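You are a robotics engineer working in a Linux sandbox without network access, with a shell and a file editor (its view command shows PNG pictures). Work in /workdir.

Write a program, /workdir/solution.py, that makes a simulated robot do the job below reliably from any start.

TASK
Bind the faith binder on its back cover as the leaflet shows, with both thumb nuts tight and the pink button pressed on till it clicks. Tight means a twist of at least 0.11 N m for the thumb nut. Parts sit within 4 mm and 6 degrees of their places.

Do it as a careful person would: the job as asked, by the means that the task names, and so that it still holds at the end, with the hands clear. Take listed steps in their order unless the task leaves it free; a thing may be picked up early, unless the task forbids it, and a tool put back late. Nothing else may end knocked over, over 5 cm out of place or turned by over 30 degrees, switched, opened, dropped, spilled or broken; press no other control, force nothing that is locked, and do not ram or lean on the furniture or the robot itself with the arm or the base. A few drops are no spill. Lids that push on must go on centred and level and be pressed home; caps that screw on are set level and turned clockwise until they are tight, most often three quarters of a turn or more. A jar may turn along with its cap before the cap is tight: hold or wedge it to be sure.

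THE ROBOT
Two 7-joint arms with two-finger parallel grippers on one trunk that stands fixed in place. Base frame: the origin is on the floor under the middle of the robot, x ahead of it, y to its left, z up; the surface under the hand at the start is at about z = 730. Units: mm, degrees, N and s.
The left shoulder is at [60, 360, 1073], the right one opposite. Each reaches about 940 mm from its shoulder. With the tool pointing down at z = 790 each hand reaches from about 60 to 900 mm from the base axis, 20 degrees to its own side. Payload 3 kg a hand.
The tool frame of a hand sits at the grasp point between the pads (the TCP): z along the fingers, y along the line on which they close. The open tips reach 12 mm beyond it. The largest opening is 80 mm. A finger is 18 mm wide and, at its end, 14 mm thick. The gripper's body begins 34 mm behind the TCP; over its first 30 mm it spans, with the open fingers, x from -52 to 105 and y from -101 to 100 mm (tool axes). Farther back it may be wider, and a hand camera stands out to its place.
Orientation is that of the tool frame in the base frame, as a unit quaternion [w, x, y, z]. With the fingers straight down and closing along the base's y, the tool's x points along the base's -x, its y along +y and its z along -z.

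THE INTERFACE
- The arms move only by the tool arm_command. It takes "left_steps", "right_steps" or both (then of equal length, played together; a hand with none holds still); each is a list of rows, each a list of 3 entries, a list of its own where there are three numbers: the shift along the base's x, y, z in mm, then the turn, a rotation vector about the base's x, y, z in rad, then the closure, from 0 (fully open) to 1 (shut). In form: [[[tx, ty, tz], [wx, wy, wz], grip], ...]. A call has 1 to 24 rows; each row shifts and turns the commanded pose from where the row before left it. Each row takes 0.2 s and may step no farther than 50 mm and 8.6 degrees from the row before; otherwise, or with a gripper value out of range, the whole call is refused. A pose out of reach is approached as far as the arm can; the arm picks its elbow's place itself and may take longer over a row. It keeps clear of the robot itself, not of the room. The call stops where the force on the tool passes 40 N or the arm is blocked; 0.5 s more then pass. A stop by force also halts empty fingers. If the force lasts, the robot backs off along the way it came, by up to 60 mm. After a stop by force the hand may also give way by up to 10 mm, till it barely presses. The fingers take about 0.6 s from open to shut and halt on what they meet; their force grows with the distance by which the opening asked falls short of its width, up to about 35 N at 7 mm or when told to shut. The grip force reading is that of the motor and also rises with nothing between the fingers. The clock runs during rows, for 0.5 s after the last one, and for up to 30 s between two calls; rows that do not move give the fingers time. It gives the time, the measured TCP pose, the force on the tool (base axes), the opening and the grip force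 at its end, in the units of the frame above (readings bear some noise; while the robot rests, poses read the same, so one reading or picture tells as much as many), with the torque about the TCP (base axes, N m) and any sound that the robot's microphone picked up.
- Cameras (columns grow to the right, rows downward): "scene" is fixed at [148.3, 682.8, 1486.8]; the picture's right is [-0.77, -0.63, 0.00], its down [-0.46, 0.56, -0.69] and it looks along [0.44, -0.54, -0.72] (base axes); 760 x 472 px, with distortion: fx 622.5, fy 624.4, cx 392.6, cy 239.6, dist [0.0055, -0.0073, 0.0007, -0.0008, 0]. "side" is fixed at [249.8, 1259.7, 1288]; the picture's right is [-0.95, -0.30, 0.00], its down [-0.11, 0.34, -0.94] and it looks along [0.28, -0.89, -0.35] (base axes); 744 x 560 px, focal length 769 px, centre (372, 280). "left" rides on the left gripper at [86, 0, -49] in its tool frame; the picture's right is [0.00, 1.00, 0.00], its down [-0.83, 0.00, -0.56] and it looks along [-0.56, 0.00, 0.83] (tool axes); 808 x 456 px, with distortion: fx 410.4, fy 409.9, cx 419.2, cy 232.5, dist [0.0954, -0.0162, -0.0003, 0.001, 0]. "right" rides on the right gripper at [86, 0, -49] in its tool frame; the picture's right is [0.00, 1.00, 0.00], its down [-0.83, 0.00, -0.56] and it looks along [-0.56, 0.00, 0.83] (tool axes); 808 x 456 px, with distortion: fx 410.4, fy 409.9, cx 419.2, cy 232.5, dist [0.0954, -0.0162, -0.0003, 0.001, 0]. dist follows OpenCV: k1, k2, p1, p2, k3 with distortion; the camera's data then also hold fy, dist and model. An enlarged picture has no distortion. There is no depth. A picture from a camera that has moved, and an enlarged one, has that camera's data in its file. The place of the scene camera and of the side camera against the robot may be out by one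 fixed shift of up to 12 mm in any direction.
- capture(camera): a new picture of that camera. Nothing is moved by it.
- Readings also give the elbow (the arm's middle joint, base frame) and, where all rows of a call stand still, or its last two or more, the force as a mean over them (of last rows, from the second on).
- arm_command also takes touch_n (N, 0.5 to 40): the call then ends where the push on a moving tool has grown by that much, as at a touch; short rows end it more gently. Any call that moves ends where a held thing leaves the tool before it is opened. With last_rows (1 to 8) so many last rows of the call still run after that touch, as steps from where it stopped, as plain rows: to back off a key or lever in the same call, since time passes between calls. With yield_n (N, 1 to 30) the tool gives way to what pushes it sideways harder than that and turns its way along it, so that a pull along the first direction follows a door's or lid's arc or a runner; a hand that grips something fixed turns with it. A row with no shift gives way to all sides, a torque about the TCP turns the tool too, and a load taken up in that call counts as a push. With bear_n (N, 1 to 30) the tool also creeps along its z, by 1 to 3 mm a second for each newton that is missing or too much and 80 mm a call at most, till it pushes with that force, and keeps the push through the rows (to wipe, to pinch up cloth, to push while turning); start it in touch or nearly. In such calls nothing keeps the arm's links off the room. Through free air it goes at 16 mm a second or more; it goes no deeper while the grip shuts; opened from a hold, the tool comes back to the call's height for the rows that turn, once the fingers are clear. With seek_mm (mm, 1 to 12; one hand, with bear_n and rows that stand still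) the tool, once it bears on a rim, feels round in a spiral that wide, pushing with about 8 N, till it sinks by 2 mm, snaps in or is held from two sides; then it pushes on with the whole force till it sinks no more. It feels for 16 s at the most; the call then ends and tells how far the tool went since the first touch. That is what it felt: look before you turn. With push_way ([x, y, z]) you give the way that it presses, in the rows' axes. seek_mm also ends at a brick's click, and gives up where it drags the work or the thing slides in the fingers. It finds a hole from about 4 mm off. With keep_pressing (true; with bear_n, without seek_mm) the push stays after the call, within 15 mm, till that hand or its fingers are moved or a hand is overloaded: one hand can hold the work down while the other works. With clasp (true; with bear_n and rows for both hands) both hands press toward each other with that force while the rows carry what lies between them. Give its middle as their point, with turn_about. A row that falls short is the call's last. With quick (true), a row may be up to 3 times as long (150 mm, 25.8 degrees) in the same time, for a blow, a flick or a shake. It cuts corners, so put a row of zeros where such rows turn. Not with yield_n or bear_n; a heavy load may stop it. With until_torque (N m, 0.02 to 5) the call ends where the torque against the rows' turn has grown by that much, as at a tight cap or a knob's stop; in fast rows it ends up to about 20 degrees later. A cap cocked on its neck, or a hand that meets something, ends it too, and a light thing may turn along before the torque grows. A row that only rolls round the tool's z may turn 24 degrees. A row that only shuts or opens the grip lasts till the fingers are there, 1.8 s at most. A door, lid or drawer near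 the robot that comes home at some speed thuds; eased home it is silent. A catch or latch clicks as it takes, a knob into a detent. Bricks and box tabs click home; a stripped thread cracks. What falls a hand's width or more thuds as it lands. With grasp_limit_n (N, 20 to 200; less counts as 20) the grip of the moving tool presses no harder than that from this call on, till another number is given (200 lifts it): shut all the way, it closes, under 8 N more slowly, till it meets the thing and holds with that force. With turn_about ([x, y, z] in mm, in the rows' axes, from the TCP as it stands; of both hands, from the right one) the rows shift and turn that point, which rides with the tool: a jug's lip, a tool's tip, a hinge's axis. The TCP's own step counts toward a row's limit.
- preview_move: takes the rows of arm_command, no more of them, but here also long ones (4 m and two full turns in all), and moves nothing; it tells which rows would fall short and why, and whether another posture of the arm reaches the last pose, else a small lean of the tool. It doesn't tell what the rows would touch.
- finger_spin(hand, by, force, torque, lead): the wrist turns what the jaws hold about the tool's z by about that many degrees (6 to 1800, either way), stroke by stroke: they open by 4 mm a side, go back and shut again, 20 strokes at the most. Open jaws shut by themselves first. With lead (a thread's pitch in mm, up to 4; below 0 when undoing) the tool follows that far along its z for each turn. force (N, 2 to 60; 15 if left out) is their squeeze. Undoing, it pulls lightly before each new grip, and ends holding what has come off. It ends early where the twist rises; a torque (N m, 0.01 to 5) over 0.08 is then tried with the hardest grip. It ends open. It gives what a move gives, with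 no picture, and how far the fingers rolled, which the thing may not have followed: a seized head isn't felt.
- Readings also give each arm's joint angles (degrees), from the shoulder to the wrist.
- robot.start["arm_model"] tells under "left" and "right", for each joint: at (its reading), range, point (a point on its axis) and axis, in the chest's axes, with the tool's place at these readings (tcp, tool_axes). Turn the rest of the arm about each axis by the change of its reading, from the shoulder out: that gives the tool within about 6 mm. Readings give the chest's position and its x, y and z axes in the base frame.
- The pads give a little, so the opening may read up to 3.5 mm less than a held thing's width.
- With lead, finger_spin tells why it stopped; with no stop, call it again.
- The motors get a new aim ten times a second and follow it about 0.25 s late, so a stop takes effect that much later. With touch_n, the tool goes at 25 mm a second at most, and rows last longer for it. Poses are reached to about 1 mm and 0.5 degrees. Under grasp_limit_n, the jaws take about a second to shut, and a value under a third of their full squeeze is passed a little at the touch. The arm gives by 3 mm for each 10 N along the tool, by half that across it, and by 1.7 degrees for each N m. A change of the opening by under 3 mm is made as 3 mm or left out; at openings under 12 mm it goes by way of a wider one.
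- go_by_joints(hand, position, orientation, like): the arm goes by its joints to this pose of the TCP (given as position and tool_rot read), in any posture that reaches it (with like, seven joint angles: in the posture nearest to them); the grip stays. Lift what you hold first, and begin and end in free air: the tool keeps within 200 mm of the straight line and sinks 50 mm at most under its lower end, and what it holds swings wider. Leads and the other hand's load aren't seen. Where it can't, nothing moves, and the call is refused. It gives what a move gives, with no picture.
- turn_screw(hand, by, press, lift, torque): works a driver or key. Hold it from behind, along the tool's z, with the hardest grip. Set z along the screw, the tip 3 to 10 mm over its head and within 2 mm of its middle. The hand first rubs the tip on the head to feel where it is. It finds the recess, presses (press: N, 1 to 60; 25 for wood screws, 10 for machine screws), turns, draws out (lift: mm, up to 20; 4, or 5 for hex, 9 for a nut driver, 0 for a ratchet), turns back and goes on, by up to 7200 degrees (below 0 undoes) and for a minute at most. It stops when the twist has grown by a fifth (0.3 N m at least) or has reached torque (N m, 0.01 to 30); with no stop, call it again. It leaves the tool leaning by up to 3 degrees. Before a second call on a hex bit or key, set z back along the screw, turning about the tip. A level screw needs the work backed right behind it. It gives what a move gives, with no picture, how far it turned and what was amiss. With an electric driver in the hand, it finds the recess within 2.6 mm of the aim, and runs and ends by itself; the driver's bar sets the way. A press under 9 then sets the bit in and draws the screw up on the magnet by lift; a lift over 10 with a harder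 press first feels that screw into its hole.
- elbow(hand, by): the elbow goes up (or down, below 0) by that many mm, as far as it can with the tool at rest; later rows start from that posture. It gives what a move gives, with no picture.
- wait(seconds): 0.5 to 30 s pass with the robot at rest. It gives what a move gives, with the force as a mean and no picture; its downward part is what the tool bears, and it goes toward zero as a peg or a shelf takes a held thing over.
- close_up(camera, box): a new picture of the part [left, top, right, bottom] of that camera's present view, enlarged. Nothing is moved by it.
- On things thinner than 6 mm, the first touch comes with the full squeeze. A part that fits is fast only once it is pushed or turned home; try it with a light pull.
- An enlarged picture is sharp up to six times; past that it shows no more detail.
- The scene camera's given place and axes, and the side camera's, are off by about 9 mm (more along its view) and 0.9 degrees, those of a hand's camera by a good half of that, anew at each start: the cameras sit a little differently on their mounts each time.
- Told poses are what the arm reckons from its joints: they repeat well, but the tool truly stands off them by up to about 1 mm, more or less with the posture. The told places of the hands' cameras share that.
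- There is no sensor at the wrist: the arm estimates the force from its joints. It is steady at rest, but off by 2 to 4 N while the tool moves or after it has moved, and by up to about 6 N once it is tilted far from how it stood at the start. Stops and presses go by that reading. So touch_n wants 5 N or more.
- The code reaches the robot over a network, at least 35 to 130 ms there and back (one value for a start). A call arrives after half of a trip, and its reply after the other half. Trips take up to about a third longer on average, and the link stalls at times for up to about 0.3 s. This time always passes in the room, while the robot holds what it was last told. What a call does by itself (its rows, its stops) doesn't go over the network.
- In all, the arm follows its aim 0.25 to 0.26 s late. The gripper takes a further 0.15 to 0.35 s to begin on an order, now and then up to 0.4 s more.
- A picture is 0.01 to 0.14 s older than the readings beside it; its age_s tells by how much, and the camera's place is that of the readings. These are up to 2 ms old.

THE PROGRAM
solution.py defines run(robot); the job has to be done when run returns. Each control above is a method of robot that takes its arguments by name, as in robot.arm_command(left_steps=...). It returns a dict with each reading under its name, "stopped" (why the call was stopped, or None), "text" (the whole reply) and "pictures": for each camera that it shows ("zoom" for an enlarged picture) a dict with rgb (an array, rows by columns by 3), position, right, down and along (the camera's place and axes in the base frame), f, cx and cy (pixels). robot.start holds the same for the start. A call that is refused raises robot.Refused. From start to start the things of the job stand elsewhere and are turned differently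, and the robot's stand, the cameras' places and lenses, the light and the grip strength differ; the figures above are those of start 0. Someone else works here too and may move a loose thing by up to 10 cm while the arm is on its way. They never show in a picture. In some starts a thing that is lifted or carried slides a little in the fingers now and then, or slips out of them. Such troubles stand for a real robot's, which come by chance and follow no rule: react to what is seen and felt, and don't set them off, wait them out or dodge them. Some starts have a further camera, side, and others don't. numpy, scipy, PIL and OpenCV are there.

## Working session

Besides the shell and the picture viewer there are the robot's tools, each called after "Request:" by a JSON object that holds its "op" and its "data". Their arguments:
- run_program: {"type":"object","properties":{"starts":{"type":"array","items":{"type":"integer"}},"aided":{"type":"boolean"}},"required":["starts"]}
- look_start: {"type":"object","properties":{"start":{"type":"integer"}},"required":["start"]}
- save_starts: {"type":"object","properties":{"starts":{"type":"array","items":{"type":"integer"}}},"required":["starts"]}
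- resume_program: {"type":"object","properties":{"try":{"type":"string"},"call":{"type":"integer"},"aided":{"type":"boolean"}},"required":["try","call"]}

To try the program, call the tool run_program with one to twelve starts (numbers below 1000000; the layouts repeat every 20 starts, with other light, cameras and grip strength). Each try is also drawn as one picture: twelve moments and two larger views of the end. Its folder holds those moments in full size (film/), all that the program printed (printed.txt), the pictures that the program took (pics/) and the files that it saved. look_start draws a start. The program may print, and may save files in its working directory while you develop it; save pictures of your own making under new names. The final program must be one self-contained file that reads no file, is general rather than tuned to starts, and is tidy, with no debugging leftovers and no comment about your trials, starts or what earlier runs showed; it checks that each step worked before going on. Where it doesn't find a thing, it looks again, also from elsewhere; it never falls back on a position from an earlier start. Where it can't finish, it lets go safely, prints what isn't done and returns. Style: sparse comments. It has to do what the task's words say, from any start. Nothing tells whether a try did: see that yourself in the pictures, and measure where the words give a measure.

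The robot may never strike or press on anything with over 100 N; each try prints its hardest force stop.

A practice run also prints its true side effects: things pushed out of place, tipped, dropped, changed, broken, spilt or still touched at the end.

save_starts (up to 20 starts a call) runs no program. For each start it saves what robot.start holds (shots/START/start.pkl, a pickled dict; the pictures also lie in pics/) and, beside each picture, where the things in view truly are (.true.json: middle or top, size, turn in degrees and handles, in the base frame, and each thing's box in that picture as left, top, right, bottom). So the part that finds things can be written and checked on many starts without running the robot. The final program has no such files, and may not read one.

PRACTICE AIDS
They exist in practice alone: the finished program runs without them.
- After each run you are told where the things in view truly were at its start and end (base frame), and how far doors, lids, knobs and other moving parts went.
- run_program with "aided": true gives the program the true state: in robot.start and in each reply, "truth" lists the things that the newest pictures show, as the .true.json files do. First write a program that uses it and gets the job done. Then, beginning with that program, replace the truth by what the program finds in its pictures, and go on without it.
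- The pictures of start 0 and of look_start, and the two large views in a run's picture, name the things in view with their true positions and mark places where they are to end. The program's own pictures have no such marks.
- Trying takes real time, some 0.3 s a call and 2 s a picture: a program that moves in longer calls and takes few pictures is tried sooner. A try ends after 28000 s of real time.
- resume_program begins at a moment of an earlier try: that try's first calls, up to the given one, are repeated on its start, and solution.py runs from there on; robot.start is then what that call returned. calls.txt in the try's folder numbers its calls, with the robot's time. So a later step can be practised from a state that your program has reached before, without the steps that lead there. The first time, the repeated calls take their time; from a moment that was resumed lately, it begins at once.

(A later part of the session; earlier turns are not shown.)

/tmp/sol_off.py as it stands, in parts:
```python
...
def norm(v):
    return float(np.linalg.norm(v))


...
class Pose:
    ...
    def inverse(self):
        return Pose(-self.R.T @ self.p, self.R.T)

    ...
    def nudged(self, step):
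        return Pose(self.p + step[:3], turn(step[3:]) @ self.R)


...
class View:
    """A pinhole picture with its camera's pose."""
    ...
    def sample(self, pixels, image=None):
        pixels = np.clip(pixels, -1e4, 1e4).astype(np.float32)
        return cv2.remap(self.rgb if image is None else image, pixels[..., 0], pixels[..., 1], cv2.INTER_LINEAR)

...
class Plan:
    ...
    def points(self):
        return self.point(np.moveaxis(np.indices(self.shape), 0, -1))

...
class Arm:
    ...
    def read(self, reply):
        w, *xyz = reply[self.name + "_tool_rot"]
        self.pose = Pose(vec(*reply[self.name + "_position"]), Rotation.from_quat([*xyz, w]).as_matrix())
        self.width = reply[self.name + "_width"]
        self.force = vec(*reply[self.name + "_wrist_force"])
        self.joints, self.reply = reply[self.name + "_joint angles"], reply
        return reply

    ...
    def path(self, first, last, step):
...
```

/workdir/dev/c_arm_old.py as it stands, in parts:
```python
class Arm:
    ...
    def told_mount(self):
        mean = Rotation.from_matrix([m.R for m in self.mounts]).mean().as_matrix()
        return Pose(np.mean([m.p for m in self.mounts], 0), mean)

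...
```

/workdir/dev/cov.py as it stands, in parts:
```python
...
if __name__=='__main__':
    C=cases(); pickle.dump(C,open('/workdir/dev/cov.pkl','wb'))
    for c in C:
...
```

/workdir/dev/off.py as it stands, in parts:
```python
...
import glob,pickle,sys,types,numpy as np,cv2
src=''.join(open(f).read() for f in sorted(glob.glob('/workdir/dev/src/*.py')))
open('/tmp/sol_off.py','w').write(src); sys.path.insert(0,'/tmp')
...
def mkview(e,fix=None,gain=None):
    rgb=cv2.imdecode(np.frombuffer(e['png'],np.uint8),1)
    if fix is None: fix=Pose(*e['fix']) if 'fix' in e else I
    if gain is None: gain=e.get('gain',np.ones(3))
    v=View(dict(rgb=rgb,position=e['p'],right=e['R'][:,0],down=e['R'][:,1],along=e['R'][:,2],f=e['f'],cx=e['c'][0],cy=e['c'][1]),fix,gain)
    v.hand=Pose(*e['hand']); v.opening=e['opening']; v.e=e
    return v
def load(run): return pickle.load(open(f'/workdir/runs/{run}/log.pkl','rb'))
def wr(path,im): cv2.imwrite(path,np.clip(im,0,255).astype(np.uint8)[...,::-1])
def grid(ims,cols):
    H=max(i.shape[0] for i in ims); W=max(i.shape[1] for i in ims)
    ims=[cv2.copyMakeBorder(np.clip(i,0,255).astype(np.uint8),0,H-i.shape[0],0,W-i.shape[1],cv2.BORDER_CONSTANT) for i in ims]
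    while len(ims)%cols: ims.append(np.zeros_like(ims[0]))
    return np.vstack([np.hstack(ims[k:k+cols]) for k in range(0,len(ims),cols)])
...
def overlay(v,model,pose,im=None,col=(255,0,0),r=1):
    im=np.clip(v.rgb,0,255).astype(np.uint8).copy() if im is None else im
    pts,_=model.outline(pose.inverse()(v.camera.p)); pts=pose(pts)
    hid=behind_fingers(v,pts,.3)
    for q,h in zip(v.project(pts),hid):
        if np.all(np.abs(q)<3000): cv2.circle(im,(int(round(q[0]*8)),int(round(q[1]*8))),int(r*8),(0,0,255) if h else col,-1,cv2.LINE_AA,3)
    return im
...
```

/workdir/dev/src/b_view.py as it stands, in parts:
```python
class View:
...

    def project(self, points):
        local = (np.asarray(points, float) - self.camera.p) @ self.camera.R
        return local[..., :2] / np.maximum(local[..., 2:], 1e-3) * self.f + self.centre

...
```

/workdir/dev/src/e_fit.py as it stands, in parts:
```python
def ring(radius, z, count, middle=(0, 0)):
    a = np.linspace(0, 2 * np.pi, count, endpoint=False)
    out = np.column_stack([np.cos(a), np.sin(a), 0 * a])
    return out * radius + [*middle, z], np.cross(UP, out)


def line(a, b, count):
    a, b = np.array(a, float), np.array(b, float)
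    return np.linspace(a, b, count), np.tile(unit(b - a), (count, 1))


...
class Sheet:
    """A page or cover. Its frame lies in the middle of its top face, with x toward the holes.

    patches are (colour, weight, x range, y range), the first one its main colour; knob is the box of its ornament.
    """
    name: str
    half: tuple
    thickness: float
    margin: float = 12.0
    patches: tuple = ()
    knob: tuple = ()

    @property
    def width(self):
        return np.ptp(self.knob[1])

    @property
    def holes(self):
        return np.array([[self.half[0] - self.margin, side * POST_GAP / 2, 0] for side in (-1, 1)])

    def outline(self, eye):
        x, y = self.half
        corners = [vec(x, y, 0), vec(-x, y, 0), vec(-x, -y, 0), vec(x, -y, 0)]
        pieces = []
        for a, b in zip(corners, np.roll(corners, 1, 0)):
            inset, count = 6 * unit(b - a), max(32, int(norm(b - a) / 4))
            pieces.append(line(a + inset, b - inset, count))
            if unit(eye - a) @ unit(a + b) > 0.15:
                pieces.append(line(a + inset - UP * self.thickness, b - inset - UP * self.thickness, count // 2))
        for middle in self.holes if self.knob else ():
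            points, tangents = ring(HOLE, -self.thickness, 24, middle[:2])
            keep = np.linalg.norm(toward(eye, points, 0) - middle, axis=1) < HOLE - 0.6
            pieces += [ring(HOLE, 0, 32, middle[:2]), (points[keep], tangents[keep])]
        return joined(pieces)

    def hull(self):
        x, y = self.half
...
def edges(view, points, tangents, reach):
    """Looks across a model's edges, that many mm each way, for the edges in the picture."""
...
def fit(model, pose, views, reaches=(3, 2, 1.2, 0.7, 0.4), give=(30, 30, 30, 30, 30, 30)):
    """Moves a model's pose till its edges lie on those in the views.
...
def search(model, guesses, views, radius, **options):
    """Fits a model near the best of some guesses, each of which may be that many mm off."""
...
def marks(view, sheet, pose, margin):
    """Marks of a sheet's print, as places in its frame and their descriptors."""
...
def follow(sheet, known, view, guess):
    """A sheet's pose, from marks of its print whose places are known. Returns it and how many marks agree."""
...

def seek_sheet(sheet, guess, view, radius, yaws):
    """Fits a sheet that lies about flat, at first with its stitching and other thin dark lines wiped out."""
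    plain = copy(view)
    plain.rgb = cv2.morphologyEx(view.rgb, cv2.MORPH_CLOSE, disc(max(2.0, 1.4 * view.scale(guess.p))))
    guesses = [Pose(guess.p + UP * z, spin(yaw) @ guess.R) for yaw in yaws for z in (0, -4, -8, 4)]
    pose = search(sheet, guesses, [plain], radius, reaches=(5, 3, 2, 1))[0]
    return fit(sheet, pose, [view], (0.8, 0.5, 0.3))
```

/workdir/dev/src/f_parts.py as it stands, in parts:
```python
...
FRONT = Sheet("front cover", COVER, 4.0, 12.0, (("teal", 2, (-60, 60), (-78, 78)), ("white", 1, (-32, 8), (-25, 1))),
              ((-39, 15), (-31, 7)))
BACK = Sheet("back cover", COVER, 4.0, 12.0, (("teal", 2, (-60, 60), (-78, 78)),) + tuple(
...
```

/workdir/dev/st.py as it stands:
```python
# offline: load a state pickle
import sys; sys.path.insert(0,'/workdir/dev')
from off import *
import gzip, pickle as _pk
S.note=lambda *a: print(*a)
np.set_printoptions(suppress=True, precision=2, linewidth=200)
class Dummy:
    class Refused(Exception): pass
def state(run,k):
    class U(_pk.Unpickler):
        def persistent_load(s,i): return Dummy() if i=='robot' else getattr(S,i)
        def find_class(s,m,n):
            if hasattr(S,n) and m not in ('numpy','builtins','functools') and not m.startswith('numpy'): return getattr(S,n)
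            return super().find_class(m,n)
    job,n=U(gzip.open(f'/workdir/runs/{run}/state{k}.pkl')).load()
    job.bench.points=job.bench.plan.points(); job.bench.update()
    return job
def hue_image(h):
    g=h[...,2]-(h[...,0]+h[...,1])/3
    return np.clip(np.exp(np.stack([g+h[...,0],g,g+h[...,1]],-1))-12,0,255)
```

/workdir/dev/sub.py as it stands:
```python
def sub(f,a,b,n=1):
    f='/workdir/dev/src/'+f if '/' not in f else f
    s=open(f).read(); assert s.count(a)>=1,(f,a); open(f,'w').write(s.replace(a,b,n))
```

View /tmp/a.png

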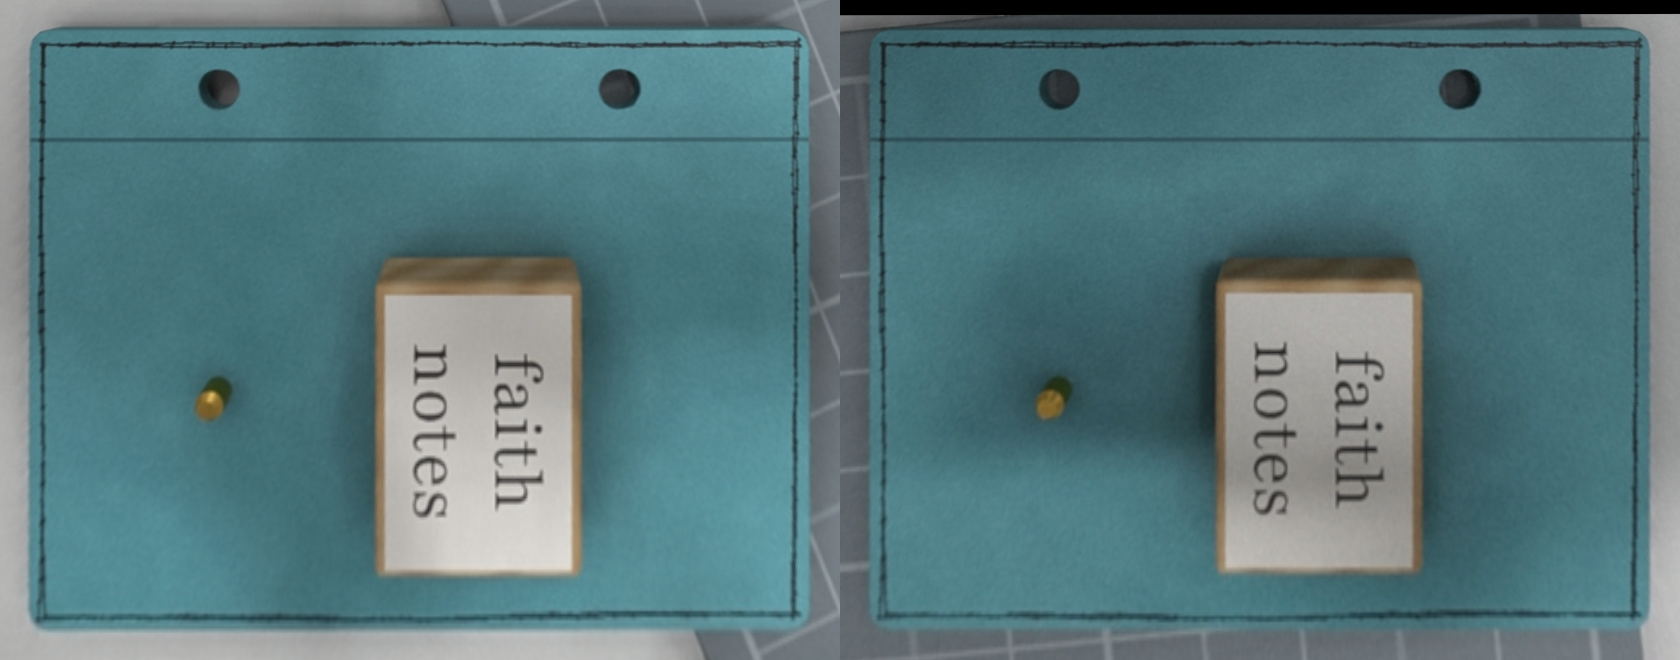

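```bash
cd /workdir && grep -n "class Sheet" -A36 dev/src/e_fit.py dev/src/*.py | head -5; python3 - <<'E'
import sys,glob; sys.path.insert(0,'dev')
from sub import sub
def any_sub(a,b):
    fs=[f for f in sorted(glob.glob('/workdir/dev/src/*.py')) if a in open(f).read()]
    assert len(fs)==1,(a,fs); sub(fs[0],a,b)
open('dev/sub.py','a').write('''def any_sub(a,b):
    import glob
    fs=[f for f in sorted(glob.glob('/workdir/dev/src/*.py')) if a in open(f).read()]
    assert len(fs)==1,(a,fs); assert open(fs[0]).read().count(a)==1,a; sub(fs[0],a,b)
''')
any_sub('''the first one its main colour; knob is the box of its ornament.
''','''the first one its main colour; knob is the box of its ornament;
    lines are (x, y range) of further straight edges that show from close by on the side of the holes.
''')
any_sub('''    knob: tuple = ()

''','''    knob: tuple = ()
    lines: tuple = ()

''')
any_sub('''            pieces += [ring(HOLE, 0, 32, middle[:2]), (points[keep], tangents[keep])]
''','''            pieces += [ring(HOLE, 0, 32, middle[:2]), (points[keep], tangents[keep])]
        if eye[0] > x - self.margin and eye[2] < 100:
            pieces += [line((at, ys[0], 0), (at, ys[1], 0), 32) for at, ys in self.lines]
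''')
any_sub('''              ((-39, 15), (-31, 7)))''','''              ((-39, 15), (-31, 7)), ((38.3, (-60, 60)), (37.7, (-60, 60)), (14.5, (-28, 4))))''')
any_sub('''def seek_sheet(sheet, guess, view, radius, yaws):''','''def seek_sheet(sheet, guess, view, radius, yaws, heights=(0, -4, -8, 4), **options):''')
any_sub('''for yaw in yaws for z in (0, -4, -8, 4)]
    pose = search(sheet, guesses, [plain], radius, reaches=(5, 3, 2, 1))[0]
    return fit(sheet, pose, [view], (0.8, 0.5, 0.3))
''','''for yaw in yaws for z in heights]
    pose = search(sheet, guesses, [plain], radius, reaches=(5, 3, 2, 1), **options)[0]
    return fit(sheet, pose, [view], (0.8, 0.5, 0.3), **options)
''')
any_sub('''    def project(self, points):
''','''    def from_hand(self):
        """The same view in the frame of the hand that took it."""
        view = copy(self)
        view.camera, view.hand = self.hand.inverse() @ self.camera, Pose(np.zeros(3), np.eye(3))
        return view

    def project(self, points):
''')
E
cat > /tmp/t.py <<'E'
import sys,json; sys.path.insert(0,'/workdir/dev')
from st import *
from dataclasses import replace
C=pickle.load(open('/workdir/dev/cov.pkl','rb'))
def rv(a,b): return np.degrees(Rotation.from_matrix(a.R@b.R.T).as_rotvec())
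def est(v,held,give=(3,3,3,1,5,0.2),model=FRONT):
    return seek_sheet(model,held,v.from_hand(),6,(0,),(0,-3,3),give=give)
R0=np.diag([1.,-1,-1])
xs=[];res=[]
for c in C:
    h=c['hand'][0]; v=mkview(h['e'])
    pr=marks(mkview(c['hover']),FRONT,c['pose'],-1)
    pitchR=(Pose(*c['hover']['hand']).inverse()@c['pose']).R
    held=Pose(h['p']-h['dp'],pitchR)
    ref,n=follow(FRONT,pr,v,v.hand@held); ref=v.hand.inverse()@ref
    p,s=est(v,held)
    d=p(FRONT.holes)-ref(FRONT.holes)
    if n>35:
        # where is the plaque's foot
        pts,t=line((14.5,-28,0),(14.5,4,0),32); a,m,st_,_=edges(v.from_hand(),ref(pts),t@ref.R.T,1.5); xs.append(np.median(m))
        res.append(d.ravel())
    print(c['run'],n,f'{s:.2f}','holes vs marks' if n>35 else '   vs pick', d.ravel() if n>35 else (p(FRONT.holes)-held(FRONT.holes)).ravel(),rv(p,ref if n>35 else held))
print(np.array(xs)); print(np.mean(res,0),np.std(res,0))
E
python3 /tmp/t.py
```

```text
dev/src/e_fit.py:107:class Sheet:
dev/src/e_fit.py-108-    """A page or cover. Its frame lies in the middle of its top face, with x toward the holes.
dev/src/e_fit.py-109-
dev/src/e_fit.py-110-    patches are (colour, weight, x range, y range), the first one its main colour; knob is the box of its ornament.
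dev/src/e_fit.py-111-    """
023_start40 110 0.69 holes vs marks [-0.02  0.03  0.19  0.    0.03  0.08] [0.08 0.04 0.01]
023_start46 89 0.69 holes vs marks [-0.01  0.02  0.09  0.04  0.02  0.04] [0.03 0.01 0.03]
023_start52 99 0.74 holes vs marks [-0.61  0.01  0.05 -0.56  0.01  0.05] [-0.    0.22  0.04]
024_start41 196 0.70 holes vs marks [ 0.07 -0.1   0.07  0.07 -0.1   0.12] [-0.04  0.    0.  ]
024_start42 43 0.70 holes vs marks [ 0.   -0.02  0.    0.1  -0.02  0.01] [-0.    0.09  0.07]
024_start43 113 0.75 holes vs marks [ 0.14 -0.05 -0.68  0.08 -0.05 -0.05] [-0.45 -0.09 -0.04]
024_start44 101 0.73 holes vs marks [ 0.03 -0.1   0.06  0.04 -0.1   0.12] [-0.05  0.05  0.01]
024_start45 3 0.65    vs pick [-0.45 -0.27 -0.15 -0.38 -0.27 -0.19] [ 0.04 -0.1   0.05]
024_start45 6 0.63    vs pick [-0.27  0.26 -0.18 -0.24  0.26 -0.1 ] [-0.06  0.14  0.02]
024_start45 5 0.61    vs pick [-0.36  0.25  0.08 -0.32  0.25  0.09] [-0.01  0.16  0.03]
024_start45 17 0.63    vs pick [ 0.29 -0.05 -0.99  0.44 -0.05 -1.06] [ 0.05 -0.15  0.11]
024_start45 20 0.62    vs pick [-0.05 -0.46 -0.43  0.24 -0.46 -0.4 ] [-0.02 -0.07  0.21]
024_start45 9 0.61    vs pick [-0.28 -0.41 -0.71 -0.   -0.41 -0.8 ] [0.06 0.01 0.2 ]
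024_start45 42 0.83 holes vs marks [-0.04  0.05  0.04 -0.04  0.05  0.01] [ 0.02  0.13 -0.  ]
024_start47 93 0.64 holes vs marks [ 1.06 -1.03 -2.48  1.11 -1.03 -2.52] [0.03 1.65 0.03]
024_start49 135 0.72 holes vs marks [-0.02 -0.03  0.12 -0.01 -0.03  0.14] [-0.01  0.1   0.01]
025_start50 76 0.67 holes vs marks [-0.13  0.34  0.57  0.24  0.34 -0.38] [ 0.68 -1.17  0.26]
025_start51 88 0.71 holes vs marks [-0.19  0.25  0.61  0.29  0.26 -0.15] [ 0.54 -1.18  0.34]
025_start53 75 0.66 holes vs marks [ 0.97 -1.05 -2.25  0.98 -1.05 -2.28] [0.02 1.2  0.  ]
025_start54 79 0.68 holes vs marks [ 0.05 -0.    0.1   0.07 -0.    0.12] [-0.02  0.02  0.02]
025_start55 85 0.70 holes vs marks [-0.02 -0.12  0.14 -0.09 -0.12  0.39] [-0.19  0.21 -0.05]
025_start56 185 0.75 holes vs marks [-0.06  0.01  0.21 -0.05  0.01  0.14] [0.05 0.   0.01]
026_start57 55 0.81 holes vs marks [ 0.04 -0.04  0.12  0.01 -0.04  0.2 ] [-0.06 -0.11 -0.02]
026_start58 120 0.74 holes vs marks [-0.18 -0.24 -0.71 -0.64 -0.23  0.26] [-0.7  -0.58 -0.32]
026_start59 97 0.77 holes vs marks [ 0.24 -0.1  -0.67  0.18 -0.1  -0.14] [-0.38 -0.06 -0.04]
026_start65 157 0.78 holes vs marks [-0.1   0.21  0.42  0.17  0.21 -0.08] [ 0.35 -0.98  0.2 ]
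026_start66 11 0.70    vs pick [ 0.87  0.94 -1.33  0.94  0.94 -1.28] [-0.04  0.73  0.05]
026_start68 167 0.67 holes vs marks [-0.09  0.14  0.52  0.15  0.14 -0.04] [ 0.4  -1.31  0.17]
032_start244 18 0.81    vs pick [ 0.24 -0.28 -1.08  0.33 -0.28 -1.26] [0.14 0.48 0.06]
032_start267 115 0.72 holes vs marks [ 0.05 -0.02  0.08  0.07 -0.02  0.1 ] [-0.02  0.03  0.01]
[-0.32 -0.32 -0.72 -0.34 -0.32 -0.3  -0.32 -0.15 -0.27 -0.28 -0.31 -0.28 -0.37 -0.32 -0.2  -0.27 -0.07 -0.73 -0.29 -0.26 -0.32 -0.3 ]
[ 0.05 -0.08 -0.16  0.1  -0.08 -0.17] [0.34 0.33 0.78 0.37 0.33 0.72]
```

```bash
cd /workdir && cat > /tmp/t2.py <<'E'
import sys,json; sys.path.insert(0,'/workdir/dev')
from st import *
C=pickle.load(open('/workdir/dev/cov.pkl','rb'))
G=[];prof=[]
xs=np.arange(10,62,0.05)
for c in C:
    h=c['hand'][0]; v=mkview(h['e'])
    pr=marks(mkview(c['hover']),FRONT,c['pose'],-1)
    held=Pose(h['p']-h['dp'],(Pose(*c['hover']['hand']).inverse()@c['pose']).R)
    ref,n=follow(FRONT,pr,v,v.hand@held)
    G.append((c['run'],h['e'],held,v.hand.inverse()@ref if n>35 else None))
    if n>70:
        P=np.stack(np.meshgrid(xs,np.arange(-26,3,1.),[0]),-1)[:,:,0]
        im=np.log(v.sample(v.project(ref(P)))+25).mean(0); im=im+1.5*(im-im.mean(-1,keepdims=True))
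        g=np.linalg.norm(ndimage.gaussian_filter1d(im,3,axis=0,order=1),axis=-1)
        prof.append([xs[(xs>a)&(xs<b)][np.argmax(g[(xs>a)&(xs<b)])] for a,b in ((13,17),(37,38),(38,39),(59,61))])
pickle.dump(G,open('/workdir/dev/covG.pkl','wb'))
print(np.median(prof,0),np.std(prof,0))
ims=[]
for run,e,held,ref in G:
    if run in ('024_start47','025_start53','026_start68','032_start244'):
        v=mkview(e).from_hand(); p,s=seek_sheet(FRONT,held,v,6,(0,),(0,-3,3),give=(3,3,3,1,5,0.2))
        ims.append(overlay(v,FRONT,p,r=1.5))
wr('/tmp/a.png',grid(ims,2))
E
python3 /tmp/t2.py
```

```text
[14.1  37.6  38.4  60.95] [0.19 0.07 0.12 0.23]
```

View /tmp/a.png

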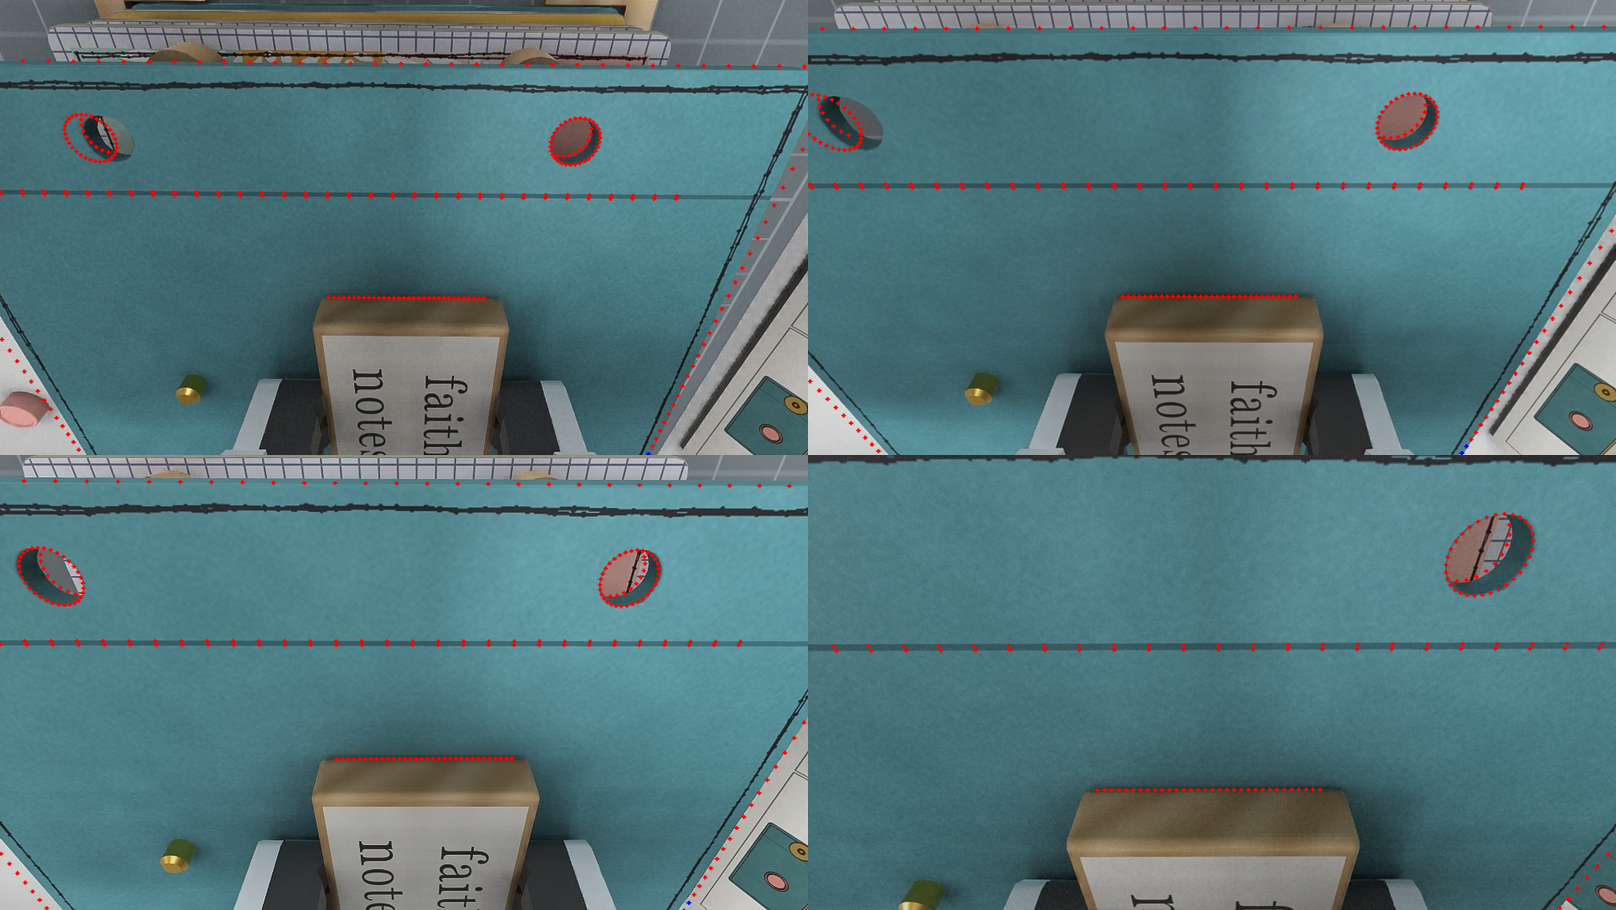

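```bash
cd /workdir && python3 - <<'E'
import sys; sys.path.insert(0,'dev')
from sub import *
any_sub('((38.3, (-60, 60)), (37.7, (-60, 60)), (14.5, (-28, 4)))','((38.4, (-60, 60)), (37.6, (-60, 60)), (14.1, (-28, 4)))')
E
cat > /tmp/t3.py <<'E'
import sys,json; sys.path.insert(0,'/workdir/dev')
from st import *
from dataclasses import replace
G=pickle.load(open('/workdir/dev/covG.pkl','rb'))
give=(3,3,3,1,5,0.2)
NOL=replace(FRONT,lines=FRONT.lines[2:])
def A(v,h): return seek_sheet(FRONT,h,v,6,(0,),(0,-3,3),give=give)
def B(v,h):
    gs=[Pose(h.p+UP*z,tip(a)@h.R) for z in (0,-2,2,4) for a in (0,-3,3)]
    return search(FRONT,gs,[v],5,reaches=(2,1.2,0.7,0.4,0.3),give=give)
def B2(v,h):
    gs=[Pose(h.p+UP*z,tip(a)@h.R) for z in (0,-1.5,1.5,3,4.5) for a in (0,-2,2,-4,4)]
    return search(FRONT,gs,[v],5,reaches=(1.5,1,0.5,0.3),give=give)
def Cc(v,h):
    p=seek_sheet(NOL,h,v,6,(0,),(0,-3,3),give=give)[0]; return fit(FRONT,p,[v],(0.5,0.3),give)
def D(v,h): return max(A(v,h),B2(v,h),key=lambda r:r[1])
rng=np.random.default_rng(0)
for name,f in (('A',A),('B',B),('B2',B2),('C',Cc),('D',D)):
  for noise in (0,1):
    res=[];sc=[];rng=np.random.default_rng(0)
    for run,e,held,ref in G:
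        v=mkview(e).from_hand()
        if noise: held=held.nudged(np.r_[rng.normal(0,[1.5,.3,1.5]),np.radians(rng.normal(0,[.7,2.5,.1]))])
        p,s=f(v,held); sc.append(s)
        if ref is not None: d=p(FRONT.holes)-ref(FRONT.holes); res.append([np.linalg.norm(d[:,:2],axis=1).max(),np.abs(d[:,2]).max()])
    res=np.array(res); print(name,noise,'xy med/max',np.median(res[:,0]).round(2),np.sort(res[:,0])[-3:],'z',np.median(res[:,1]).round(2),np.sort(res[:,1])[-3:],'score',np.min(sc).round(2),np.median(sc).round(2))
ims=[overlay(mkview(e).from_hand(),FRONT,ref,r=1.5) for run,e,held,ref in G if run in ('024_start47','026_start68')]
wr('/tmp/a.png',grid(ims,2))
E
python3 /tmp/t3.py
```

```text
A 0 xy med/max 0.12 [0.72 1.4  1.66] z 0.16 [0.62 2.41 2.74] score 0.68 0.81
A 1 xy med/max 0.11 [0.63 0.69 0.72] z 0.15 [0.35 0.41 0.62] score 0.52 0.81
B 0 xy med/max 0.11 [0.61 0.69 3.19] z 0.12 [0.41 0.49 4.98] score 0.67 0.81
B 1 xy med/max 0.24 [1.44 1.62 2.11] z 0.21 [2.06 2.2  3.36] score 0.36 0.79
B2 0 xy med/max 0.14 [1.37 1.92 2.95] z 0.16 [1.64 2.12 4.48] score 0.45 0.8
B2 1 xy med/max 0.44 [1.88 3.81 4.25] z 0.22 [1.19 1.7  2.58] score 0.26 0.77
C 0 xy med/max 0.12 [0.7  1.4  1.72] z 0.15 [0.67 2.42 2.89] score 0.68 0.81
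C 1 xy med/max 0.11 [0.66 0.7  0.94] z 0.14 [0.41 0.67 0.68] score 0.5 0.81
D 0 xy med/max 0.11 [0.61 0.7  1.4 ] z 0.13 [0.41 0.41 2.41] score 0.71 0.82
D 1 xy med/max 0.11 [0.69 0.72 0.98] z 0.15 [0.41 0.48 0.62] score 0.57 0.81
```

View /tmp/a.png

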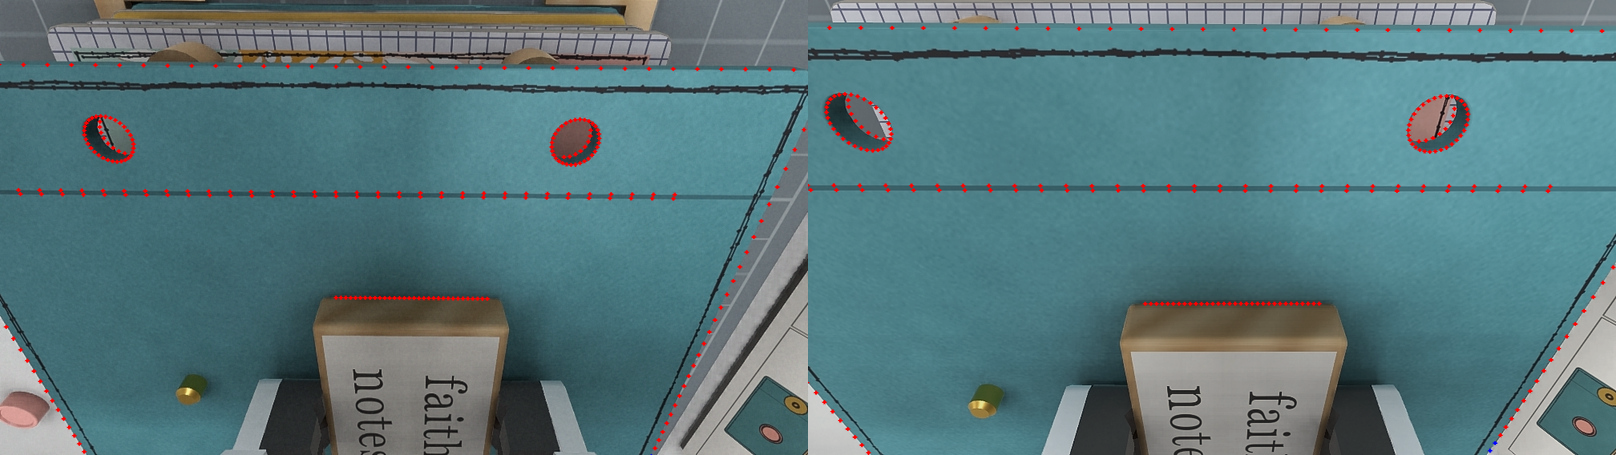

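```bash
cd /workdir && cat > /tmp/t4.py <<'E'
import sys,json,time; sys.path.insert(0,'/workdir/dev')
from st import *
from dataclasses import replace
G=pickle.load(open('/workdir/dev/covG.pkl','rb'))
give=(3,3,3,1,5,0.2)
def E_(v,h): return max((seek_sheet(FRONT,Pose(h.p+UP*z,tip(a)@h.R),v,6,(0,),(0,),give=give) for z,a in ((0,0),(-2,0),(2,0),(2,-3),(4,-3),(0,3))),key=lambda r:r[1])
def F_(v,h): return max((seek_sheet(FRONT,h,v,6,(0,),(z,),give=give) for z in (0,-2,2,4,6)),key=lambda r:r[1])
for name,f in (('E',E_),('F',F_)):
  for noise in (0,1):
    res=[];sc=[];rng=np.random.default_rng(0);t=time.time()
    for run,e,held,ref in G:
        v=mkview(e).from_hand()
        if noise: held=held.nudged(np.r_[rng.normal(0,[1.5,.3,1.5]),np.radians(rng.normal(0,[.7,2.5,.1]))])
        p,s=f(v,held); sc.append(s)
        if ref is not None: d=p(FRONT.holes)-ref(FRONT.holes); res.append([np.linalg.norm(d[:,:2],axis=1).max(),np.abs(d[:,2]).max()])
    res=np.array(res); print(name,noise,'xy med/max',np.median(res[:,0]).round(2),np.sort(res[:,0])[-3:],'z',np.median(res[:,1]).round(2),np.sort(res[:,1])[-3:],'score',np.min(sc).round(2),np.median(sc).round(2),round((time.time()-t)/len(G),2))
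# failed try
job=state('032_start244',12); arm=job.arms[0]
def pic(k,opening=37.3):
    j=json.load(open(f'/workdir/runs/030_start244/pics/{k:03d}_zoom.json')); j['rgb']=cv2.imread(f'/workdir/runs/030_start244/pics/{k:03d}_zoom.png')[...,::-1].copy()
    v=View(j,arm.fix,arm.gain); v.hand=v.told@arm.told_mount.inverse(); v.opening=opening; return v
held0=[g for g in G if g[0]=='032_start244'][0][2]
tops=arm.posts[Sheet]; old=replace(FRONT,lines=()); ims=[]
for seq in ((455,460,463,468,471,477),(513,518,520,522,525)):
    a=b=held0
    for k in seq:
        v=pic(k); a,s=F_(v.from_hand(),a); b,s0=seek_sheet(old,v.hand@b,v,8,(-3,-1.5,0,1.5,3)); b=v.hand.inverse()@b
        ang=lambda p: np.degrees(Rotation.from_matrix(p.R@held0.R.T).as_rotvec()).round(1)
        print(k,'new',a.p,ang(a),round(s,2),'holes-posts',((v.hand@a)(FRONT.holes)-UP*4-tops).round(1).ravel(),'| old',b.p,ang(b),round(s0,2))
E
python3 /tmp/t4.py
```

```text
E 0 xy med/max 0.11 [0.31 0.63 0.7 ] z 0.14 [0.26 0.39 0.41] score 0.76 0.82 0.59
E 1 xy med/max 0.1 [0.26 0.63 0.69] z 0.13 [0.24 0.27 0.41] score 0.56 0.82 0.61
F 0 xy med/max 0.11 [0.31 0.64 0.7 ] z 0.14 [0.26 0.39 0.41] score 0.77 0.82 0.47
F 1 xy med/max 0.1 [0.56 0.64 0.69] z 0.14 [0.27 0.29 0.41] score 0.53 0.81 0.51
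455 new [ 12.57 -12.24  12.36] [-0.1  0.4  0. ] 0.91 holes-posts [ 1.6  0.3 15.9  1.6  0.6 16. ] | old [ 12.96 -12.49  13.76] [-3.1 -1.2  0.9] 0.79
460 new [ 12.6  -12.27  12.34] [-0.   0.5  0.1] 0.88 holes-posts [-0.2  1.2 -8.  -0.  -0.  -4. ] | old [10.43 -9.59 12.51] [ 1.2  2.1 -3.4] 0.68
463 new [ 12.58 -12.25  12.33] [0.  0.4 0.1] 0.93 holes-posts [ 1.2  0.6 13.9  1.3  5.4 12.4] | old [10.63 -9.61 13.16] [-3.  -1.6 -2.5] 0.81
468 new [ 12.6  -12.22  12.17] [0.2 0.9 0.1] 0.91 holes-posts [ 0.1  0.4 -4.4  0.4  4.   1.1] | old [ 9.91 -8.43 14.59] [-2.5  0.5 -3.5] 0.68
471 new [ 12.61 -12.26  12.18] [0.2 0.9 0.1] 0.93 holes-posts [ 0.3  0.7 16.4  0.5  5.9 16. ] | old [ 16.1  -15.55  15.23] [-3.8 -0.7  5.5] 0.78
477 new [ 12.6  -12.2   12.14] [0.2 1.  0.1] 0.9 holes-posts [-0.5  1.  -4.8  0.1 -6.4  0.7] | old [ 13.4  -13.12  13.15] [-1.1  1.4  1.1] 0.77
513 new [ 13.27 -12.24  13.77] [0.1 0.8 0.1] 0.91 holes-posts [ 2.   1.8 16.2  2.   1.7 16.2] | old [11.57 -9.77 15.74] [-1.8  0.6 -2.1] 0.74
518 new [ 13.39 -12.25  13.39] [0.6 1.8 0.1] 0.92 holes-posts [-0.2  1.3 -1.9 -0.1  3.5  1.3] | old [10.53 -8.06 16.  ] [-2.7  0.8 -3.7] 0.71
520 new [ 13.46 -12.24  13.31] [0.6 2.  0.2] 0.91 holes-posts [ -1.9   1.   -4.2  -0.9 -10.4   0.1] | old [ 12.36 -10.67  14.49] [-1.9  0.7 -1.1] 0.75
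522 new [ 13.73 -12.36  12.38] [1.4 4.5 0.2] 0.92 holes-posts [-1.8  1.1 -2.7 -1.  -8.8  2.7] | old [11.57 -9.55 13.31] [ 2.   5.9 -3.1] 0.8
525 new [ 13.86 -12.46  11.8 ] [1.6 6.1 0.1] 0.93 holes-posts [-1.1  0.8 -2.  -0.9 -2.2  1.2] | old [ 12.34 -10.49  12.26] [ 2.1  7.  -2.3] 0.81
```

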